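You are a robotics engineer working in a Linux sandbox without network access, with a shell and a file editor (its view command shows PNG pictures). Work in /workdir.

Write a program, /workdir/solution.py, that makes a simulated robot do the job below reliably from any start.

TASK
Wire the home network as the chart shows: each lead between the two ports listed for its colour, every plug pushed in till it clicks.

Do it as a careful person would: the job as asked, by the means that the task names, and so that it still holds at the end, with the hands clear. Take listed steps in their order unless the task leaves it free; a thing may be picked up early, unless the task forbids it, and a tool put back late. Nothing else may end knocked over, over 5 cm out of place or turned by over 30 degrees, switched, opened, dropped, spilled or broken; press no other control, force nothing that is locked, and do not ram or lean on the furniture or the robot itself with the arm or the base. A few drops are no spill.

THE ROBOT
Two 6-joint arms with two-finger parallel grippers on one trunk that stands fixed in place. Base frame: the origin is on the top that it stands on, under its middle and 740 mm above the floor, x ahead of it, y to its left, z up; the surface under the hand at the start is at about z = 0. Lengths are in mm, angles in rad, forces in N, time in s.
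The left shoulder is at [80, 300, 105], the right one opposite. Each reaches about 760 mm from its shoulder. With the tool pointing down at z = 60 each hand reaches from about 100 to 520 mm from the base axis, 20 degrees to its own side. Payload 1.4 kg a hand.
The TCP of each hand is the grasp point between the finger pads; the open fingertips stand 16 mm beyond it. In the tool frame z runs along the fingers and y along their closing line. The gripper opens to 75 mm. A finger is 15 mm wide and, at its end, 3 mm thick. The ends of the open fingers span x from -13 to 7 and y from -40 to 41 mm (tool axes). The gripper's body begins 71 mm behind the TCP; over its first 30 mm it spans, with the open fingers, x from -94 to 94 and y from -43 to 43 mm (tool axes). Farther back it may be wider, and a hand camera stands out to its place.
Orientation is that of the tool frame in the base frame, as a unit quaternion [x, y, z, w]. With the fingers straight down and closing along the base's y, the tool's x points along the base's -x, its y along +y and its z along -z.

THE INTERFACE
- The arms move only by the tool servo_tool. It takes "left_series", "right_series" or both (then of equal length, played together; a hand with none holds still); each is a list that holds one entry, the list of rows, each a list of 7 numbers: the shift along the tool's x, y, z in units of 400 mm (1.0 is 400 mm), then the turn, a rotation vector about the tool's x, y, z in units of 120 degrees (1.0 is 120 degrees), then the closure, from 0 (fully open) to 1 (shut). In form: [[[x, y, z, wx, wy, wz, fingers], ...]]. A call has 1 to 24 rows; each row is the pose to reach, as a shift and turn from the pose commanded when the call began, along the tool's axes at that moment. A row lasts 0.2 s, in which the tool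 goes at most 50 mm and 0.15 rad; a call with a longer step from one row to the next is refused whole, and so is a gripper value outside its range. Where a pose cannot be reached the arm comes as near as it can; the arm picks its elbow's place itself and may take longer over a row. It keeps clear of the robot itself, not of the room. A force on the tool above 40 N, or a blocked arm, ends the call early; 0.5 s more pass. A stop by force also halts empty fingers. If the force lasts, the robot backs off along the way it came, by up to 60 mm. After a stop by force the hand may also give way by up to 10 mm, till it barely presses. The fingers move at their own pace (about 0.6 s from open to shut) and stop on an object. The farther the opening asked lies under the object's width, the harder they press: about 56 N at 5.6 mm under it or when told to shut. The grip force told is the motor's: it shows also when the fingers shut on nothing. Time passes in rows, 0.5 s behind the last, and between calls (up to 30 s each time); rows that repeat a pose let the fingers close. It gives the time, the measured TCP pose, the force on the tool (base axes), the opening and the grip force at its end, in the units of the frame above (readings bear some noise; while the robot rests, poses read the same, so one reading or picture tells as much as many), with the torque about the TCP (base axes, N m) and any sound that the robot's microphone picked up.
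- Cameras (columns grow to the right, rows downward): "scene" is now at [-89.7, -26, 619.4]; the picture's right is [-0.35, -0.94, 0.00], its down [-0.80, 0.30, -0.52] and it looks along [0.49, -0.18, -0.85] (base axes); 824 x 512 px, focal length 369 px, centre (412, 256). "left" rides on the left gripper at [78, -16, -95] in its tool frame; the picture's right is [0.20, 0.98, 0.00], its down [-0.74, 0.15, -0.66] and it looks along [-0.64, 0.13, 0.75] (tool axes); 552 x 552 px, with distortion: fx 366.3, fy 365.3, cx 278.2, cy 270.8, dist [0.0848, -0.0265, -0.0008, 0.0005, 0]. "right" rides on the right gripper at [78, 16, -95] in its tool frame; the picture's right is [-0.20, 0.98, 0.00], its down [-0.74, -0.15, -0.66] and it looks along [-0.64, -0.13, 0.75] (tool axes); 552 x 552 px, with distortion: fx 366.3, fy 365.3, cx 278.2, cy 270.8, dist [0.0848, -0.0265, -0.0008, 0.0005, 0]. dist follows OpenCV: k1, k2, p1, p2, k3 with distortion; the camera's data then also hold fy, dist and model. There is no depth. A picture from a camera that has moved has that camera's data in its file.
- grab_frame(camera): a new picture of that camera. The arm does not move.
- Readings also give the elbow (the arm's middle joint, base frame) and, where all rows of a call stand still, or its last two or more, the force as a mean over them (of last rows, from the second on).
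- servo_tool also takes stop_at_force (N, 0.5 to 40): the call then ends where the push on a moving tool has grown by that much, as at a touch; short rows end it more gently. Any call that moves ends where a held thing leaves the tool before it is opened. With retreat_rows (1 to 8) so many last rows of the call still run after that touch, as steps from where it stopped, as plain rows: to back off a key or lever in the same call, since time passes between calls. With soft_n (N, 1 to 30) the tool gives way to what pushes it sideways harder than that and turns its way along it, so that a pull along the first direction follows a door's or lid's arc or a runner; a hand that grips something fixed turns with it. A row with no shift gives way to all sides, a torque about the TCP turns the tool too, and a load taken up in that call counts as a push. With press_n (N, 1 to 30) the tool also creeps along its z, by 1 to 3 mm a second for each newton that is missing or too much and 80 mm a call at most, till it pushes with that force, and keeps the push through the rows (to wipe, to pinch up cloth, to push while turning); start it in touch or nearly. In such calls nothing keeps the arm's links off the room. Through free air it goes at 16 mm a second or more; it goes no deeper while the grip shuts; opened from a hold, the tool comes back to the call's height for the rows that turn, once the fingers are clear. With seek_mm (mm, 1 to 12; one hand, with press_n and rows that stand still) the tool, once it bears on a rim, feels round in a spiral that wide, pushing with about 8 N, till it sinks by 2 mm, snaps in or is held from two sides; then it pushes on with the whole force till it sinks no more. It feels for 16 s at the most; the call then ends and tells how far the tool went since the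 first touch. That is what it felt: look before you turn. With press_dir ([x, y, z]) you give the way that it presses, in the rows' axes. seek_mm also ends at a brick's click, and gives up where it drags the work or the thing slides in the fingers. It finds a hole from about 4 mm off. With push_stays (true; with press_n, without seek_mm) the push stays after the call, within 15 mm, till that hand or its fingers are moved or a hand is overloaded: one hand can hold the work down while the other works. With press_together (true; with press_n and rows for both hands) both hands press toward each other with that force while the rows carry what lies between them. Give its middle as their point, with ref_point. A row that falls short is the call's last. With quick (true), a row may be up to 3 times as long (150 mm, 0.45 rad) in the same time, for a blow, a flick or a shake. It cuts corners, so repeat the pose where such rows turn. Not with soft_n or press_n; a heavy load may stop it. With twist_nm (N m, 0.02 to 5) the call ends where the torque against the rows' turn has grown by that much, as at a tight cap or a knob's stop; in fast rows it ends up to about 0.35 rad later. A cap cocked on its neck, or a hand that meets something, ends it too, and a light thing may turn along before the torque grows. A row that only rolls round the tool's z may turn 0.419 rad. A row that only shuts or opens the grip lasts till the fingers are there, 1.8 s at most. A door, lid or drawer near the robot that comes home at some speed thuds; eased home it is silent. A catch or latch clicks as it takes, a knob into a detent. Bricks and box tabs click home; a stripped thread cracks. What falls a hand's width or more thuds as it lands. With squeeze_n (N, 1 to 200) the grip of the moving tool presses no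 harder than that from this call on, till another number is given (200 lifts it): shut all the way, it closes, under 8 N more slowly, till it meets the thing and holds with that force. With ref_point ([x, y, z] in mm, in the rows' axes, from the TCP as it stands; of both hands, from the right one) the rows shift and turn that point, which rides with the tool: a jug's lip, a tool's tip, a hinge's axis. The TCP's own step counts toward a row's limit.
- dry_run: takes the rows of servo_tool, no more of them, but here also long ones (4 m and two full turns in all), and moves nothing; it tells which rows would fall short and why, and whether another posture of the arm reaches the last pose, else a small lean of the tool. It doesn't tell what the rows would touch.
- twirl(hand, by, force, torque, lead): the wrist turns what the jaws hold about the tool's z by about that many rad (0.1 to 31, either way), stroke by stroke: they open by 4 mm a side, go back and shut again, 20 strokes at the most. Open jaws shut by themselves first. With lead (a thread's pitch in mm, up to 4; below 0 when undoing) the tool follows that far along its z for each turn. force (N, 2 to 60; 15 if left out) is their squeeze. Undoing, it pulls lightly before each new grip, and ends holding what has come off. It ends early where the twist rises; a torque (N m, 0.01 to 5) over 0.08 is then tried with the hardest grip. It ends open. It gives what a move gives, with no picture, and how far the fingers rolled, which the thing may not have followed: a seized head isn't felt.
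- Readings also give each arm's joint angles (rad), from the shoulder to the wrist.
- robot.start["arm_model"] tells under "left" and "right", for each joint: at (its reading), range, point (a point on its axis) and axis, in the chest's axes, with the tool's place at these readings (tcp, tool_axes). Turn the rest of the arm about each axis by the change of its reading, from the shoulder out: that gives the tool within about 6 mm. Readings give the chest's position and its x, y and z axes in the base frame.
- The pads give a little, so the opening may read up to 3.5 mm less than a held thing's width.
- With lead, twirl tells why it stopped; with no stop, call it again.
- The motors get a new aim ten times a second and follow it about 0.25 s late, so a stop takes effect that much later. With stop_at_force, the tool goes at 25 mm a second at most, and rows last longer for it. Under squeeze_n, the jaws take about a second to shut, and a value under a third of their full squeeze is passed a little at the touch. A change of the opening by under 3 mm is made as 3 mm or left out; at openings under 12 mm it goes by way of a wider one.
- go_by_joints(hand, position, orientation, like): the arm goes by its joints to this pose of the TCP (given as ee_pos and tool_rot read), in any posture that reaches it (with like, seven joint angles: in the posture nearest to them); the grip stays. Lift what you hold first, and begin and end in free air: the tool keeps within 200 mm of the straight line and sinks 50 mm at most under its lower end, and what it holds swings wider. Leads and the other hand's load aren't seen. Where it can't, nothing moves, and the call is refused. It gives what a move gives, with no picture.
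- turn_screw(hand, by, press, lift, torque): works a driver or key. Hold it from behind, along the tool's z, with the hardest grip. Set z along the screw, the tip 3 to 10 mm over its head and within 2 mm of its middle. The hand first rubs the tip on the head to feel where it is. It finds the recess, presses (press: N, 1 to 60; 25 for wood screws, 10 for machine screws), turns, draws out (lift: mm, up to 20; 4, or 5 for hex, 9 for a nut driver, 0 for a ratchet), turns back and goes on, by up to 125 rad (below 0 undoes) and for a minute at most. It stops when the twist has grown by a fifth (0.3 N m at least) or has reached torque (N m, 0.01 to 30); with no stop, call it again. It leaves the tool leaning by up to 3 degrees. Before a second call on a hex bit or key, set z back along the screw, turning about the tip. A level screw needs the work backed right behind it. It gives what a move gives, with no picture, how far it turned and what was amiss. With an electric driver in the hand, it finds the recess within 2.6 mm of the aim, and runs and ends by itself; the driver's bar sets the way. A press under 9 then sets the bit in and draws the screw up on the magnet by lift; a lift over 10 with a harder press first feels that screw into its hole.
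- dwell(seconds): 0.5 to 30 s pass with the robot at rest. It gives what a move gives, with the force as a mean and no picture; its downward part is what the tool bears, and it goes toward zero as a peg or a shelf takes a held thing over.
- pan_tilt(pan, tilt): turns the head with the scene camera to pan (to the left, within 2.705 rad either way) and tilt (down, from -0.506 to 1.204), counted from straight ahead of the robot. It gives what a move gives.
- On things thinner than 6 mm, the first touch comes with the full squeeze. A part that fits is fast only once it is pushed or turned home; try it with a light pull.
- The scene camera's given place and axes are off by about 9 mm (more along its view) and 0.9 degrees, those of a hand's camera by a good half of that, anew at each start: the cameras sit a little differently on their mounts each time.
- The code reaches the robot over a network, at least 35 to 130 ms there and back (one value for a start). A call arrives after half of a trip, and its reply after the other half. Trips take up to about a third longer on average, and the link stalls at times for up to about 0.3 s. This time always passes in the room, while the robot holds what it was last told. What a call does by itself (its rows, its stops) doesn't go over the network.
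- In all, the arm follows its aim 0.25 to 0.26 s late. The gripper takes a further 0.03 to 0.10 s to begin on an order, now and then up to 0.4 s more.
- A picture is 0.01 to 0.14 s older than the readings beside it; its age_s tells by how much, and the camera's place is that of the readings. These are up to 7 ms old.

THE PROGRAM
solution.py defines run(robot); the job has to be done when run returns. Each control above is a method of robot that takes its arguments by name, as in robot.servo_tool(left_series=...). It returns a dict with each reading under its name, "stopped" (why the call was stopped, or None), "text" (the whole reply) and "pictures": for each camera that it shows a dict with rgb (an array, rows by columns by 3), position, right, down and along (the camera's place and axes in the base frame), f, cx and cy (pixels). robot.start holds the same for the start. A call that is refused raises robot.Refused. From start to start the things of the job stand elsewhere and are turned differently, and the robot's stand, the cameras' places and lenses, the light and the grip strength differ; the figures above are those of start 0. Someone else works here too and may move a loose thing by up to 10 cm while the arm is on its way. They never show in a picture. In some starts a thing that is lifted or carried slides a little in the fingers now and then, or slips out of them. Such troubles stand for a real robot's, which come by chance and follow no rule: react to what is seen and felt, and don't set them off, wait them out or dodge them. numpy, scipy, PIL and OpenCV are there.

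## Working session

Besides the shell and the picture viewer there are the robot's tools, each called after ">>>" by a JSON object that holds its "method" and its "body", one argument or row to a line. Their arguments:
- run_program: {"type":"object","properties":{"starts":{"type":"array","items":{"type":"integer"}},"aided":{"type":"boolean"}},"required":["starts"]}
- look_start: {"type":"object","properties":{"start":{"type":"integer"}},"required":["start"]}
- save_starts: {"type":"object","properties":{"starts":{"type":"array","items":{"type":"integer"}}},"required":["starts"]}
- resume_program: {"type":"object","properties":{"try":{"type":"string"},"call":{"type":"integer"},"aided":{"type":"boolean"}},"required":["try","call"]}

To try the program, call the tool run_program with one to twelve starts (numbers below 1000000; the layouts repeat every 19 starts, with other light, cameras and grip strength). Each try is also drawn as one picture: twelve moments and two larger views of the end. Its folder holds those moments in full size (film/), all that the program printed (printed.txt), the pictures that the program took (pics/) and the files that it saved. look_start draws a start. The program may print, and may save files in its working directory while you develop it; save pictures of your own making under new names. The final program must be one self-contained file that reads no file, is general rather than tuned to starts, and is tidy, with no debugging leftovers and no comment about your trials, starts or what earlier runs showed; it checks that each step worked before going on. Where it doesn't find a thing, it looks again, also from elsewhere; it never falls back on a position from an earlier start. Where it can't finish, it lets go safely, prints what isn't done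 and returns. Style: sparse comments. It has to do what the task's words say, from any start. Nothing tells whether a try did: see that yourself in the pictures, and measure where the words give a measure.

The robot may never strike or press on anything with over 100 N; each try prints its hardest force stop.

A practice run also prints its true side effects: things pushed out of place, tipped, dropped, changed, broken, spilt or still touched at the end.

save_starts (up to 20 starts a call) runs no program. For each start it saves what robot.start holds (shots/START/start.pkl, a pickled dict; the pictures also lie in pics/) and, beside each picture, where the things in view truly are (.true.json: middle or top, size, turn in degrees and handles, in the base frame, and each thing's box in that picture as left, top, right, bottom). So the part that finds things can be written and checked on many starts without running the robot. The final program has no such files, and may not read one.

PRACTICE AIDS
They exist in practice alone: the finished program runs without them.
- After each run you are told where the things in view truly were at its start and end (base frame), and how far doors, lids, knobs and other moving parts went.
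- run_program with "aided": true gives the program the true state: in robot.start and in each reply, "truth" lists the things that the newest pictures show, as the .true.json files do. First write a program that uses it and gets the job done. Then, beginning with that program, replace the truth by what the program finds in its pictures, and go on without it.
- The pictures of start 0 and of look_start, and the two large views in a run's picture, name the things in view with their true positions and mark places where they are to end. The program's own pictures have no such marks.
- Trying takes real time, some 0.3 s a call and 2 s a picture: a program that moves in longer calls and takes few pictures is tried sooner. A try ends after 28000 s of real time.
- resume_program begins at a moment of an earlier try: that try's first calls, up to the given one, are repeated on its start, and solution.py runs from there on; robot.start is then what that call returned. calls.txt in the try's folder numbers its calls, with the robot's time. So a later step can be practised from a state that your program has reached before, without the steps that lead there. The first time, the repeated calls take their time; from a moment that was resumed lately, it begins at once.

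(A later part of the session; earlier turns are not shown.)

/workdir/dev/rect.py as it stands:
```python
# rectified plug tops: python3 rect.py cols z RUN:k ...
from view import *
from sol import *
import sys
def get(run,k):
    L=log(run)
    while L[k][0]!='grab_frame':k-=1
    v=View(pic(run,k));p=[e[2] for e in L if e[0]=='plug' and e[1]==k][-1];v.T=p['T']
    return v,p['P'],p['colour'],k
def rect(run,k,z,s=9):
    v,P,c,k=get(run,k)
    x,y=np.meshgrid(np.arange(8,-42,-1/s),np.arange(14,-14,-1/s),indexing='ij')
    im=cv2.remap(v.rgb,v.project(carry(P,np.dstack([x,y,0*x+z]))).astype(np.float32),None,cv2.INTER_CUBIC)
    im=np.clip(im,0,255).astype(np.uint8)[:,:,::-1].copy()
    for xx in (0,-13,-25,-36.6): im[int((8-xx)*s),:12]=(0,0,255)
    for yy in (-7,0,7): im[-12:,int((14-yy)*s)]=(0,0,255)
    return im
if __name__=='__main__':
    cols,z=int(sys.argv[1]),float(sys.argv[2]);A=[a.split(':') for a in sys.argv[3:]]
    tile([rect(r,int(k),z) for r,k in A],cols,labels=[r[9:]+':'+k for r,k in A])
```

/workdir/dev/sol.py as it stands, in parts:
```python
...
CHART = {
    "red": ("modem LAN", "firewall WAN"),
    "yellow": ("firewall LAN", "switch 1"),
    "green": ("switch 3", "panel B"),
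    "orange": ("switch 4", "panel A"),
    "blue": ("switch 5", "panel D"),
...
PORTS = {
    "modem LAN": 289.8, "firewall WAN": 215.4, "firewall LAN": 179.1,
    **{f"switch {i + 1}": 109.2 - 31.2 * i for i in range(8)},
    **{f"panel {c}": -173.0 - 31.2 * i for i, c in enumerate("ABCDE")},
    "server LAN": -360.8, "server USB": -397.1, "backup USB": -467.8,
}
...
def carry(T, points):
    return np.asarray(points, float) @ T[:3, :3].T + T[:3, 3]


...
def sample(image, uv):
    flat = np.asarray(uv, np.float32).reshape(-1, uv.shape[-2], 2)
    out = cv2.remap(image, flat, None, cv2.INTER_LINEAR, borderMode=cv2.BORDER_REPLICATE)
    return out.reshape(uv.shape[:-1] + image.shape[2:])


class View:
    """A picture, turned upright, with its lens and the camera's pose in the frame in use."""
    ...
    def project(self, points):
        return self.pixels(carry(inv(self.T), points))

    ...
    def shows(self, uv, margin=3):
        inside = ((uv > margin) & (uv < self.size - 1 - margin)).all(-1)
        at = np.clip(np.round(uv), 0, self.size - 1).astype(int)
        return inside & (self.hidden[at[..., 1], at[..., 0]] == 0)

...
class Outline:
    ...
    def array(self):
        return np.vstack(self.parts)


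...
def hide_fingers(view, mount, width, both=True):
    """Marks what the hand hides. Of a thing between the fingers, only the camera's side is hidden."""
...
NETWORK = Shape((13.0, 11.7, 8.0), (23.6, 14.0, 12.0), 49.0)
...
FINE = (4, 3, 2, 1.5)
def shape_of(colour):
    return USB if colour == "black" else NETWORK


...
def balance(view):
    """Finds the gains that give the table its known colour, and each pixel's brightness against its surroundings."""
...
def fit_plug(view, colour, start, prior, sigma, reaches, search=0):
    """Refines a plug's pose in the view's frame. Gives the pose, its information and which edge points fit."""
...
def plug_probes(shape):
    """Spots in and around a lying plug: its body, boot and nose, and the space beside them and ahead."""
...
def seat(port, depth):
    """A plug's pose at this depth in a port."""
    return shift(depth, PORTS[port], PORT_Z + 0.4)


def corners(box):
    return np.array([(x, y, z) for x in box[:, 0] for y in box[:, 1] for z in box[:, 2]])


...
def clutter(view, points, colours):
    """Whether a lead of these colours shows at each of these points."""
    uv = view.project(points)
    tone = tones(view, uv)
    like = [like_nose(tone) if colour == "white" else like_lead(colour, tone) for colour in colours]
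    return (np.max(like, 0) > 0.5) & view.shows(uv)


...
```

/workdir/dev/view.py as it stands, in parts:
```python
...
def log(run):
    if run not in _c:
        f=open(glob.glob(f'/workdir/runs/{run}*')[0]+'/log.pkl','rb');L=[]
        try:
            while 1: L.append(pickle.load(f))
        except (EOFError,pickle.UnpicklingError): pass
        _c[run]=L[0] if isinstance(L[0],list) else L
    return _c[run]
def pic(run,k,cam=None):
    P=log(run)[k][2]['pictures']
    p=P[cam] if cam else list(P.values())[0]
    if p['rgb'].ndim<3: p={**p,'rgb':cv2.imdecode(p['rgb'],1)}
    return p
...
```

View /workdir/v/m.png

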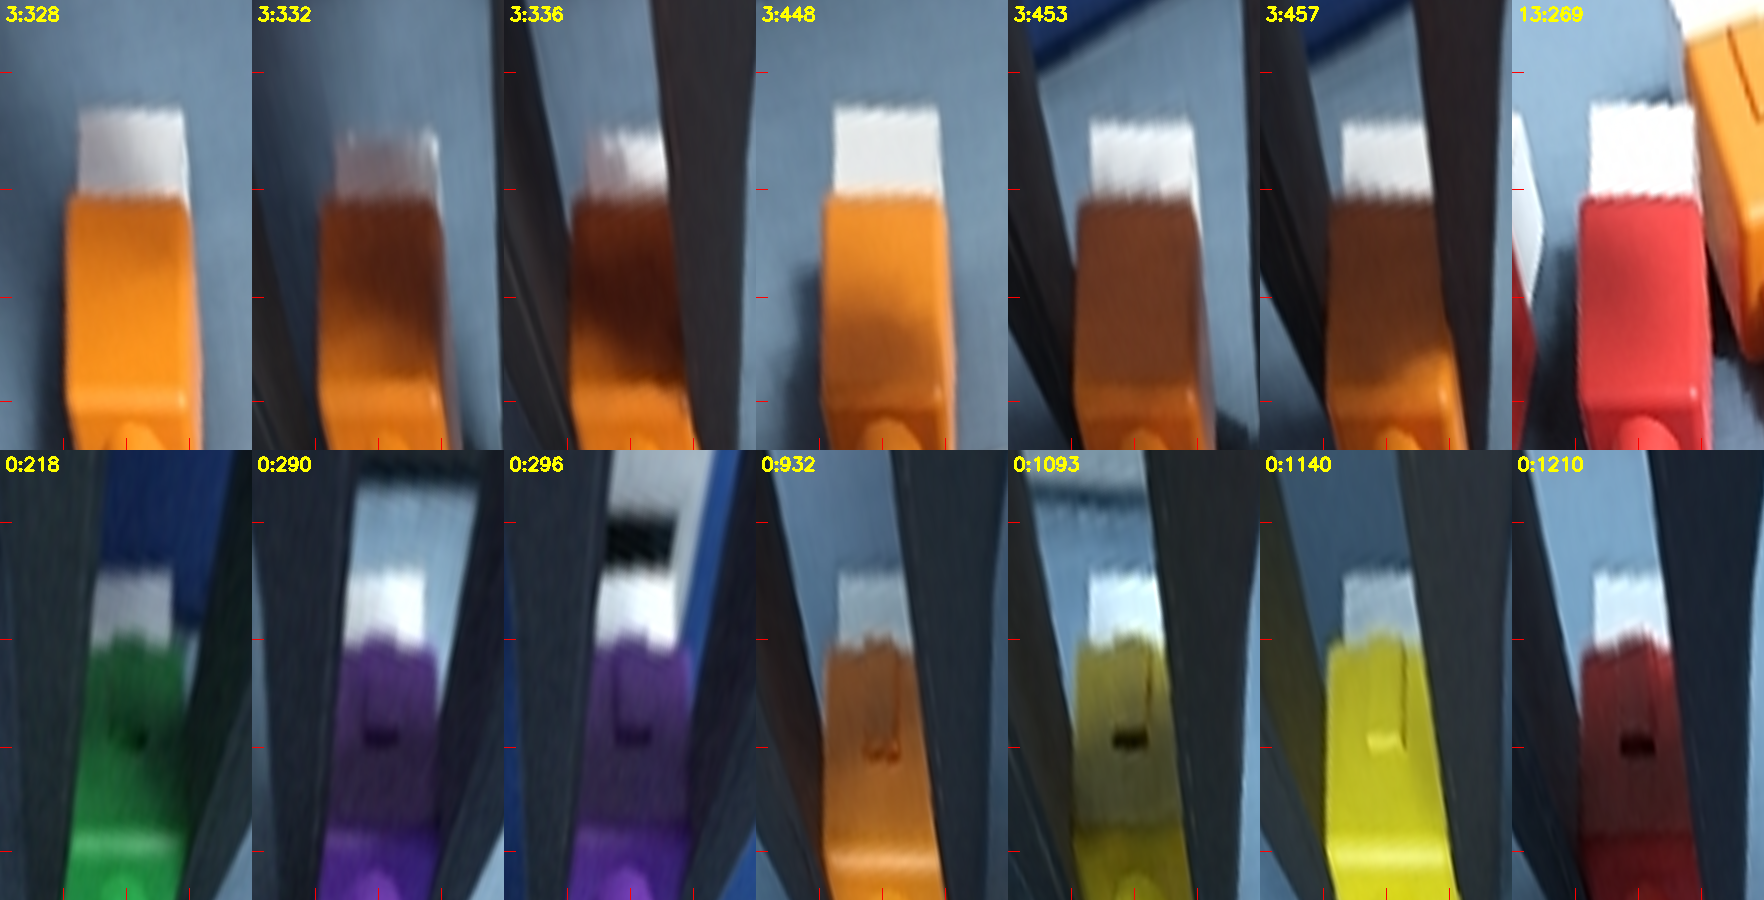

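```bash
cd /workdir/dev && cat > latch.py <<'E'
from view import *
from sol import *
import sys,re
def top(view,plug,z=6.0):
    x,y=np.meshgrid(np.arange(-32,-5,0.25),np.arange(-6,6.1,0.25),indexing='ij')
    return np.log(sample(view.rgb,view.project(carry(plug,np.dstack([x,y,0*x+z]))))+20),x,y
def cues(view,plug):
    im,x,y=top(view,plug)
    pale=im.min(-1)-0.5*im.max(-1)
    g=np.maximum(gaussian_filter1d(gaussian_filter1d(pale,2,axis=0,order=1),2,axis=1),0)*((x>-16.5)&(x<-9.5))
    g=g**3
    edge=(g*x).sum(0)/(g.sum(0)+1e-12)
    best=-9
    for c in(-0.75,-0.25,0.25,0.75):
        d=y[0]-c
        mid=edge[np.abs(d)<1.3].mean();l=edge[(d>3)&(d<4.3)].mean();r=edge[(d<-3)&(d>-4.3)].mean()
        best=max(best,mid-(l+r)/2)
    light=im.max(-1)
    ridge=gaussian_filter1d(light,2,axis=0)-gaussian_filter1d(light,8,axis=0)
    prof=[ridge[:,np.abs(y[0]-c)<1.6].mean(1)-(ridge[:,np.abs(y[0]-c-4)<0.8].mean(1)+ridge[:,np.abs(y[0]-c+4)<0.8].mean(1))/2 for c in(-0.75,0,0.75)]
    prof=np.abs(prof)
    at=(x[:,0]>-26.5)&(x[:,0]<-22)
    bar=prof[:,at].max()
    line=gaussian_filter1d(light,1,axis=1)-gaussian_filter1d(light,4,axis=1)
    ln=np.abs(line[(x[:,0]>-23)&(x[:,0]<-15)].mean(0));side=ln[(np.abs(y[0])>1.2)&(np.abs(y[0])<3.2)].max()
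    return best,bar,side
def picks(run):
    L=log(run);out=[];cur=None
    for l in open(glob.glob(f'/workdir/runs/{run}*')[0]+'/trace.txt'):
        w=l.split()
        if w[2]=='pick' and w[3] in 'LR': cur=dict(k=int(w[0]),colour=w[4],ks=[],w=None);out.append(cur)
        if cur and w[2]=='grip' and cur['w'] is None: cur['w']=float(w[-1]);cur['end']=int(w[0])+4
    for c in out:
        if c['w'] is None or c['colour']=='black': continue
        ks=sorted({e[1] for e in L if e[0]=='plug' and c['k']<e[1]<=c['end']})
        res=[]
        for k in ks:
            v=View(pic(run,k));p=[e[2] for e in L if e[0]=='plug' and e[1]==k][-1];v.T=p['T']
            res.append((k,cues(v,p['P'])))
        yield c,res
if __name__=='__main__':
  for run in sys.argv[1:]:
    for c,res in picks(run):
        print(run[4:],c['colour'].ljust(6),'%4.1f'%c['w'],' | '.join('%4d %5.2f %4.0f %3.0f'%(k,a,b*1000,s*1000) for k,(a,b,s) in res))
E
python3 latch.py 031_start3 031_start13 031_start22 031_start8 029_start5 029_start0
```

```text
start3 orange  3.5  276  0.10   18   6
start3 orange 13.1  326  0.00    6   4 |  330 -0.01   15   8 |  334  0.10   20  20
start3 orange 11.2  383  0.22   20   7 |  387  0.52   21  17 |  391  0.19   19  13
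start3 orange 13.1  446  0.09    4   2 |  451  0.22    9   4 |  455  0.03    9   8
start13 red    11.1  203  0.16    8   2 |  208  0.33   10   7 |  212  0.02   19  37
start13 red     2.5  267  0.13    7   3
start13 red     2.7  314  0.06    5   3
start13 red    11.1  364  0.22   22  10
start22 orange 13.2  208 -0.00    9   7 |  213  0.26   10  11 |  217 -0.09   16  18
start22 orange 12.9  274  0.02   15   5 |  279  0.01   15  14 |  283  0.00   27  24
start22 orange 11.2  336  0.76   22   4 |  340  0.39    7   4 |  344  0.12   12   9
start22 orange 11.2  598  0.14   26   4 |  603 -0.40   31   5 |  607  0.07   15  37
start8 orange 11.2  201  0.27    5   3 |  206  0.38   17   6 |  210  0.33   35  14
start8 orange  2.8  266  0.07    8  16
start8 orange  3.1  321  0.07    9  21
start8 orange  2.5  366  0.09   12   9
start5 green  13.1  215  0.12   30  32 |  219  0.89  120  75 |  223  0.79  140  41
start5 purple 13.0  275  0.09   24  29 |  279  0.87  179  44 |  283  0.89  139  29
start5 purple 13.0  324  0.06  134  61 |  328  0.99   90  67 |  332  1.09  133  60
start5 pink   13.1  371 -0.07   63  30 |  375  0.90  172  19 |  379  0.94  158  44
start5 pink   13.1  433  0.19  122  45 |  437  0.86   59  58 |  441  0.06   95  47
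start5 teal   13.1  479  0.24   34  38 |  483  0.98  189  63 |  487  0.88  200  38
start5 teal   13.0  654  0.23  133  75 |  658  0.95  164  71 |  662  1.00  157  86
start5 blue   12.7  711 -0.03   73  22 |  715  0.82  137  49 |  719  0.70  142  42
start5 blue   13.2  763  0.26   29  20 |  768  1.09  113  21 |  772  1.65   59  64
start5 orange 12.7 1202  0.08   40  50 | 1206  0.97  128  16 | 1210  1.05   93  34
start5 orange 13.1 1266  0.20   14  40 | 1270  1.19   23  52 | 1274  1.23   44  48
start5 red    13.1 1323  0.14  116  25 | 1327  1.08   93  29 | 1331  1.17  166  25
start5 yellow 13.0 1366  0.18   17  30 | 1370  1.28  207  31 | 1374  1.08  188  26
start5 yellow 13.1 1416  0.07   21  16 | 1420  1.09   14  31 | 1424  1.22   63  20
start5 red     0.0 1466  0.25   86  22 | 1474 -0.01   69  37
start5 red     2.3 1491  0.10   66  24 | 1499  0.05   73  29
start5 red     1.4 1512  0.10   94  15 | 1520  0.00   56  25
start5 red     0.0 1530  0.01  102  25 | 1535 -0.99  105  25 | 1542  0.06   84  35
start5 red     2.5 1552  0.42   81  66 | 1560  0.08   89  35
start5 red     1.4 1570 -0.90   75 106 | 1578 -0.01   88  36
start5 red     0.0 1588 -1.41   84 145 | 1596 -0.02  121  34
start5 red     2.3 1606  0.09  112  14 | 1614  0.06   87  29
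start5 red     2.9 1624  0.02   56  28
start5 red    11.2 1731  6.71   30  28 | 1735  0.36   24  49 | 1739  0.09   11  28
start5 green   3.0 1903 -0.12  104  43
start5 green   2.5 1984  3.54   49  81 | 1992 -0.64   13  65
start5 green  13.2 2010  0.04   54  38 | 2014  0.72  217  34 | 2018  0.83  182  21
start5 green  13.2 2063 -0.05   56  39 | 2067  1.01  173  31 | 2071  1.14  214  13
start0 green  12.9  208  0.08   35  44 |  212  1.15   31  17 |  216  1.19   80  39
start0 purple 12.9  280  0.17   30  50 |  284  0.92  173  36 |  288  1.03  146  37
start0 purple 12.9  341  0.02   91  61 |  345  1.19  132  45 |  349  1.31  181  67
start0 pink   12.9  398  0.04   12  45 |  402  1.11  178  43 |  406  1.24  200  72
start0 pink   12.9  448  0.27   61  18 |  452  0.86   99  63 |  456  0.22  119  77
start0 teal   12.9  493  0.13   78  33 |  498  1.16  168  89 |  502  1.26  221  86
start0 teal   12.9  547  0.07  136  67 |  551  1.17   32  60 |  555  1.44   87  79
start0 teal   12.9  693  0.19  148  83 |  698  1.00  118  81 |  702  1.00  131  87
start0 blue   12.9  762  0.03   56  32 |  766  1.25  159  34 |  770  1.31  186  76
start0 blue   13.3  821  0.23   20  14 |  825  1.35   86  13 |  829  1.34   85  52
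start0 orange 12.9  873  0.10   61  26 |  878  1.25  139  58 |  882  1.29  158  91
start0 orange 12.9  922  0.08   20  44 |  926  1.07   65  64 |  930  1.31   53 118
start0 red    12.9  972  0.07   33  29 |  976  1.32  200  11 |  980  1.38  206  69
start0 red    12.9 1032  0.17  115  26 | 1036  0.97  203  16 | 1040  1.19  183 174
start0 yellow 13.3 1083 -0.01   21  32 | 1087  1.07  246  49 | 1091  1.26  357 159
start0 yellow 13.3 1130  0.20   46  47 | 1134  1.09   67  58 | 1138  1.25   66  71
start0 red     3.1 1175  0.02   53  28
start0 red    12.9 1200  0.07   81  27 | 1204  1.17  215  47 | 1208  1.38  251 129
start0 red    13.3 1239 -0.08  219  48 | 1244  1.03  263  43 | 1248  1.59  303 212
start0 green   3.1 1314 -1.23  171  21
start0 green  12.9 1338  0.05   13  45 | 1343  0.84  213  60 | 1347  0.83  173 132
start0 green  12.9 1381 -0.02   23  20 | 1385  1.10  146  12 | 1389  1.16  155  35
```

```bash
cd /workdir/dev && python3 rect.py 7 4 031_start3:383 031_start13:203 031_start13:364 031_start22:336 031_start22:598 031_start8:201 029_start5:1731 031_start3:387 031_start13:208 031_start13:368 031_start22:340 031_start22:603 031_start8:206 029_start5:1735
```

```text
(no output)
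```

View /workdir/v/m.png

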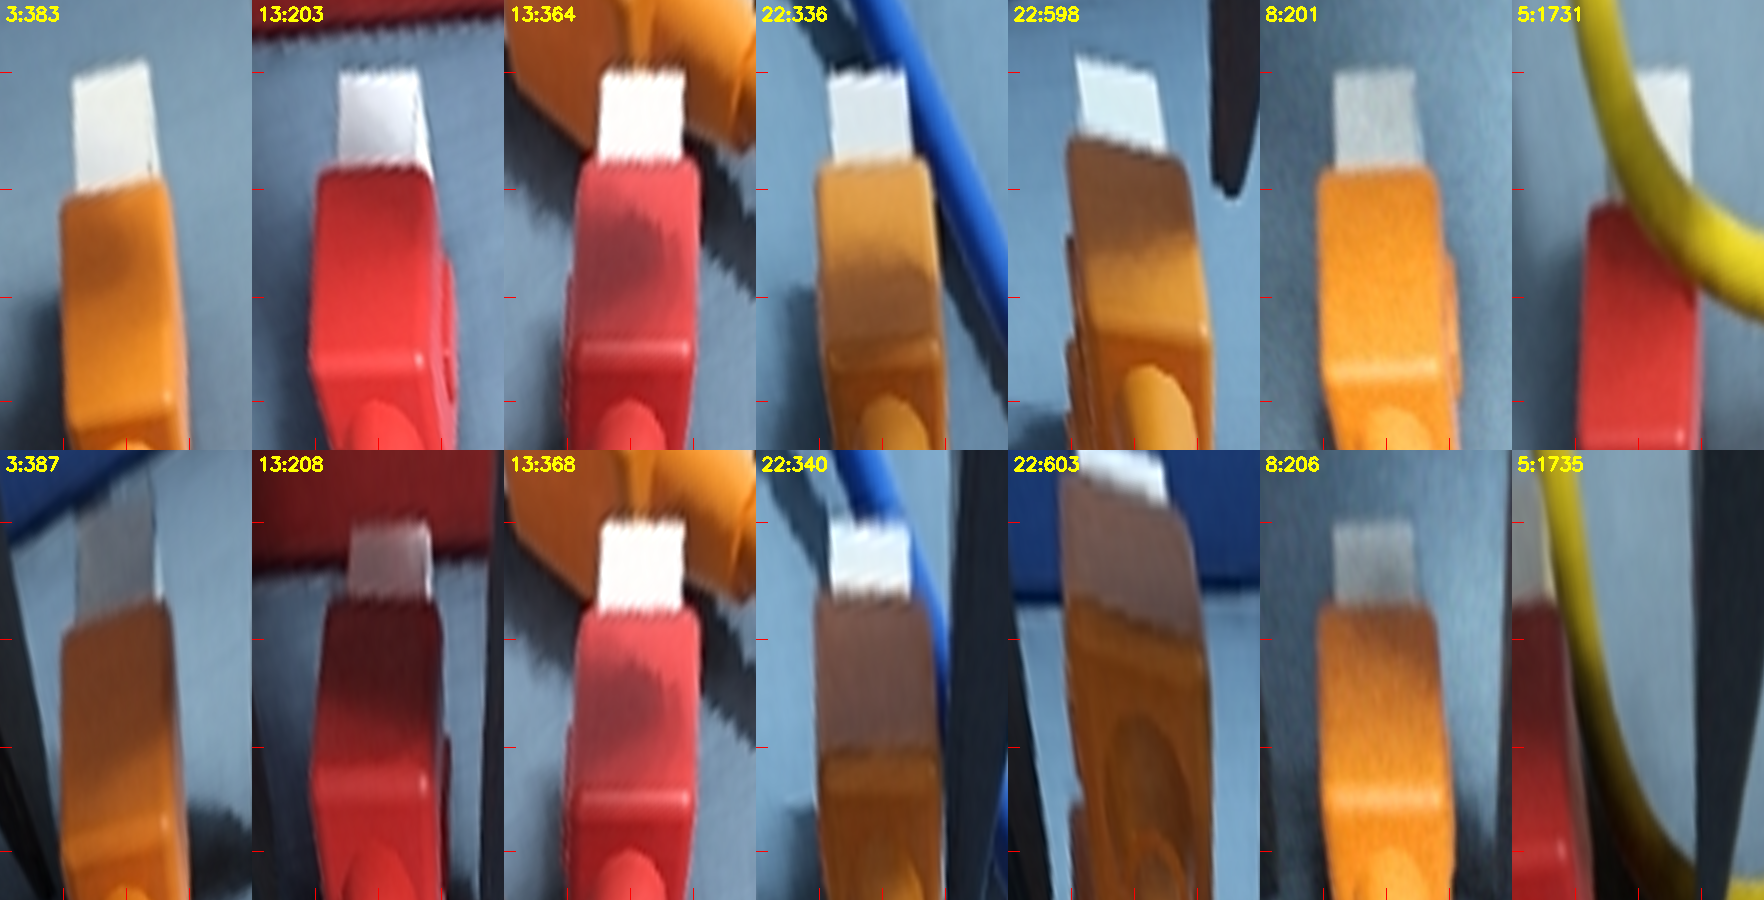

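```bash
cd /workdir && for r in runs/031_start*; do echo == $r; grep -B4 -A2 -E "STOP|SHORT" $r/trace.txt | cut -c1-220; done | head -70
```

```text
== runs/031_start13
== runs/031_start22
 346  122   refit L -> 0.63 held <37.3 -0.1 2.6 | -2 1 -0>
 347  123  heading -36.566349945219386
 349  123  SCENE <-91.8 35.9 70.0 | -37 0 -10> [([409.0, 148.0, 7.0], -133.0, [0.0, 14.0]), ([367.0, 101.0, 74.0], 31.0, [64.0, 84.0])]
 351  123  SCENE <-71.0 64.0 90.0 | -37 0 -70> [([411.0, 153.0, 9.0], 73.0, [0.0, 18.0]), ([393.0, 135.0, 90.0], 49.0, [80.0, 99.0])]
 352  130  play -> False STOP stopped in row 4 (left hand): the arm was blocked; the commanded pose is now the measured one
 352  130  regain L
 353  134  MISHAP the arm was stopped
== runs/031_start3
 397  123  SCENE <-60.0 82.9 80.0 | -22 0 0> [([400.0, 139.0, 85.0], -17.0, [77.0, 93.0]), ([420.0, 170.0, 10.0], -6.0, [-1.0, 20.0])]
 399  123  SCENE <-58.2 87.5 115.0 | -22 0 -75> [([404.0, 145.0, 116.0], 66.0, [107.0, 124.0]), ([423.0, 185.0, 9.0], 68.0, [-2.0, 20.0])]
 401  123  SCENE <-48.9 110.7 55.0 | -22 0 -78> [([415.0, 166.0, 71.0], 66.0, [63.0, 78.0]), ([429.0, 184.0, 6.0], 57.0, [0.0, 12.0])]
 403  123  SCENE open [([413.0, 151.0, 6.0], 64.0, [0.0, 12.0]), ([429.0, 184.0, 6.0], 57.0, [0.0, 12.0])]
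 404  134  play -> False STOP stopped in row 5 (left hand): the arm was blocked; the commanded pose is now the measured one
 404  134  regain L
 405  138  MISHAP the arm was stopped
== runs/031_start8
```

```bash
cd /workdir/dev && python3 - <<'E'
from view import *
np.set_printoptions(precision=2,suppress=True,linewidth=200)
for run,ks in(('031_start22',(348,350,352)),('031_start3',(396,398,400,402,404))):
    L=log(run)
    print(np.array(L[0][2]['arm_model']['left']['range']).T, L[0][2]['arm_model']['left']['point'][0])
    for k in ks:
        n,kw,r=L[k];print(k,n,np.array(r['left_joint angles']),r['left_ee_pos'],r['left_ft_force'],r['left_elbow'],len(kw['left_series'][0]))
    print(L[k][2]['text'][:600])
E
```

```text
[[-2.58 -1.54  0.    0.03 -1.54  0.03 -2.06]
 [ 3.02  2.06  0.    3.05  1.54  3.11  2.06]] [60.0, 300.0, -40.9]
348 servo_tool [ 0.49  0.02  0.    2.01  0.52  1.35 -0.03] [366.6, 98.1, 90.8] [-1.6, 0.7, -3.0] [83.1, 288.0, 368.9] 6
350 servo_tool [ 0.01  0.55  0.    1.68  1.    0.32 -0.34] [392.1, 144.4, 92.9] [-5.0, -3.1, 0.2] [216.9, 298.9, 331.1] 14
352 servo_tool [-0.05  0.77  0.    1.47  1.25  0.27 -0.6 ] [416.5, 165.7, 66.7] [4.2, 3.0, -0.1] [264.1, 310.7, 294.2] 5
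clock: 130.3
left_ee_pos: [416.5, 165.7, 66.7]
left_tool_rot: [0.107, 0.784, -0.609, 0.056]
left_ft_force: [4.2, 3.0, -0.1]
left_ft_torque: [-0.06, 0.0, 0.01]
left_width: 11.2
left_gripper_force: 50.9
left_joint angles: [-0.054, 0.773, 0.0, 1.473, 1.255, 0.274, -0.6]
left_elbow: [264.1, 310.7, 294.2]
right_ee_pos: [281.4, -360.5, 151.0]
right_tool_rot: [-0.015, 0.995, -0.007, 0.103]
right_ft_force: [1.1, 0.5, 0.1]
right_ft_torque: [-0.02, -0.01, 0.03]
right_width: 74.9
right_gripper_force: 0.0
right_joint angles: [-0.244, -0.183, 0.0, 1.871, 1.25, 1.532, -0.269]
right_elbow: [33.1, -293.1, 364
[[-2.58 -1.54  0.    0.03 -1.54  0.03 -2.06]
 [ 3.02  2.06  0.    3.05  1.54  3.11  2.06]] [60.0, 300.0, -40.9]
396 servo_tool [0.46 0.14 0.   1.83 0.65 1.61 0.06] [409.8, 128.9, 99.3] [-3.1, 3.5, -1.8] [110.2, 274.9, 367.0] 5
398 servo_tool [-0.04  0.39  0.    1.89  0.47  0.25  0.21] [411.2, 149.8, 120.0] [-1.5, -0.8, 1.8] [180.9, 305.1, 348.9] 17
400 servo_tool [-0.1   0.61  0.    1.8   0.61  0.15 -0.07] [421.8, 172.0, 72.0] [-6.6, -3.3, 5.4] [230.0, 317.0, 321.0] 6
402 servo_tool [-0.1   0.6   0.    1.79  0.64  0.09 -0.07] [421.5, 172.1, 86.3] [-7.2, -0.6, 8.1] [228.9, 317.9, 322.9] 4
404 servo_tool [-0.17  0.74  0.    1.55  1.22  0.11 -0.58] [428.9, 198.9, 86.8] [2.2, 3.1, 0.2] [255.9, 334.1, 298.9] 7
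clock: 134.5
left_ee_pos: [428.9, 198.9, 86.8]
left_tool_rot: [0.028, 0.742, -0.66, 0.114]
left_ft_force: [2.2, 3.1, 0.2]
left_ft_torque: [-0.02, 0.01, 0.01]
left_width: 40.0
left_gripper_force: 0.0
left_joint angles: [-0.173, 0.745, 0.0, 1.552, 1.215, 0.11, -0.579]
left_elbow: [255.9, 334.1, 298.9]
right_ee_pos: [301.0, -340.6, 155.6]
right_tool_rot: [-0.011, 0.995, -0.006, 0.094]
right_ft_force: [0.9, -0.4, 0.4]
right_ft_torque: [-0.01, 0.05, -0.02]
right_width: 74.9
right_gripper_force: 0.2
right_joint angles: [-0.15, -0.106, 0.0, 1.789, 1.271, 1.553, -0.169]
right_elbow: [52.1, -299.0, 367
```

```bash
cd /workdir/dev && cat > seat_t.py <<'E'
from view import *
from sol import *
import sys
def depth_in(view,colour,port):
    shape=shape_of(colour);home=shape.nose[0]
    probes=plug_probes(shape)[0]
    there=max(clutter(view,carry(seat(port,d),probes),[colour]).mean() for d in(home,home-6))
    fits=[fit_plug(view,colour,seat(port,d),seat(port,d),(4,0.7,0.5,0.01,0.02,0.03),FINE) for d in(home,home-3,home-6)]
    plug,_,good=max(fits,key=lambda f:f[2].sum())
    return there,plug[0,3]-home,good.sum(),len(good),[round(f[0][0,3]-home,1) for f in fits]
def frames(run):
    L=log(run);T=open(glob.glob(f'/workdir/runs/{run}*')[0]+'/trace.txt').read().split('\n')
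    done={}
    for l in T:
        w=l.split()
        if len(w)>4 and w[2]=='plug_in' and w[3] in'LR': done[' '.join(w[4:6])]=int(w[0])
    col={p:c for c in CHART for p in CHART[c]}
    for e in L:
        if e[0]=='note' and e[1]!='scene' and e[2]['placed'] and e[2]['held'] is None and e[2]['width']>60:
            k=e[1];v=View(pic(run,k));v.T=e[2]['T'];hide_fingers(v,e[2]['mount'],e[2]['width']);balance(v)
            for p in PORTS:
                if p in col and abs(PORTS[p]-v.T[1,3])<90 and v.T[0,3]>-220 and v.shows(v.project(carry(seat(p,13),corners(NETWORK.body_box)))).all():
                    yield k,p,col[p],p in done and done[p]<k,v
for k,p,c,isin,v in frames(sys.argv[1]):
    r=depth_in(v,c,p)
    if isin or r[0]>0.1: print(k,p,c,isin,np.round(v.T[:3,3]-(0,PORTS[p],0)),'%.2f %.1f %d/%d'%r[:4],r[4])
E
python3 seat_t.py 029_start0 | head -60
```

```text
180 switch 5 blue False [-173.  -60.  160.] 0.80 0.3 4/61 [np.float64(0.3), np.float64(0.2), np.float64(-6.0)]
584 server USB black False [-197.   70.  162.] 0.20 -3.5 11/48 [np.float64(-3.5), np.float64(-3.6), np.float64(-3.8)]
629 panel E pink True [-201.   -9.  160.] 0.93 2.5 28/53 [np.float64(2.5), np.float64(-1.3), np.float64(-1.4)]
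1112 firewall WAN red False [-202.   79.  161.] 0.67 -4.4 15/60 [np.float64(-4.4), np.float64(-4.5), np.float64(-4.6)]
```

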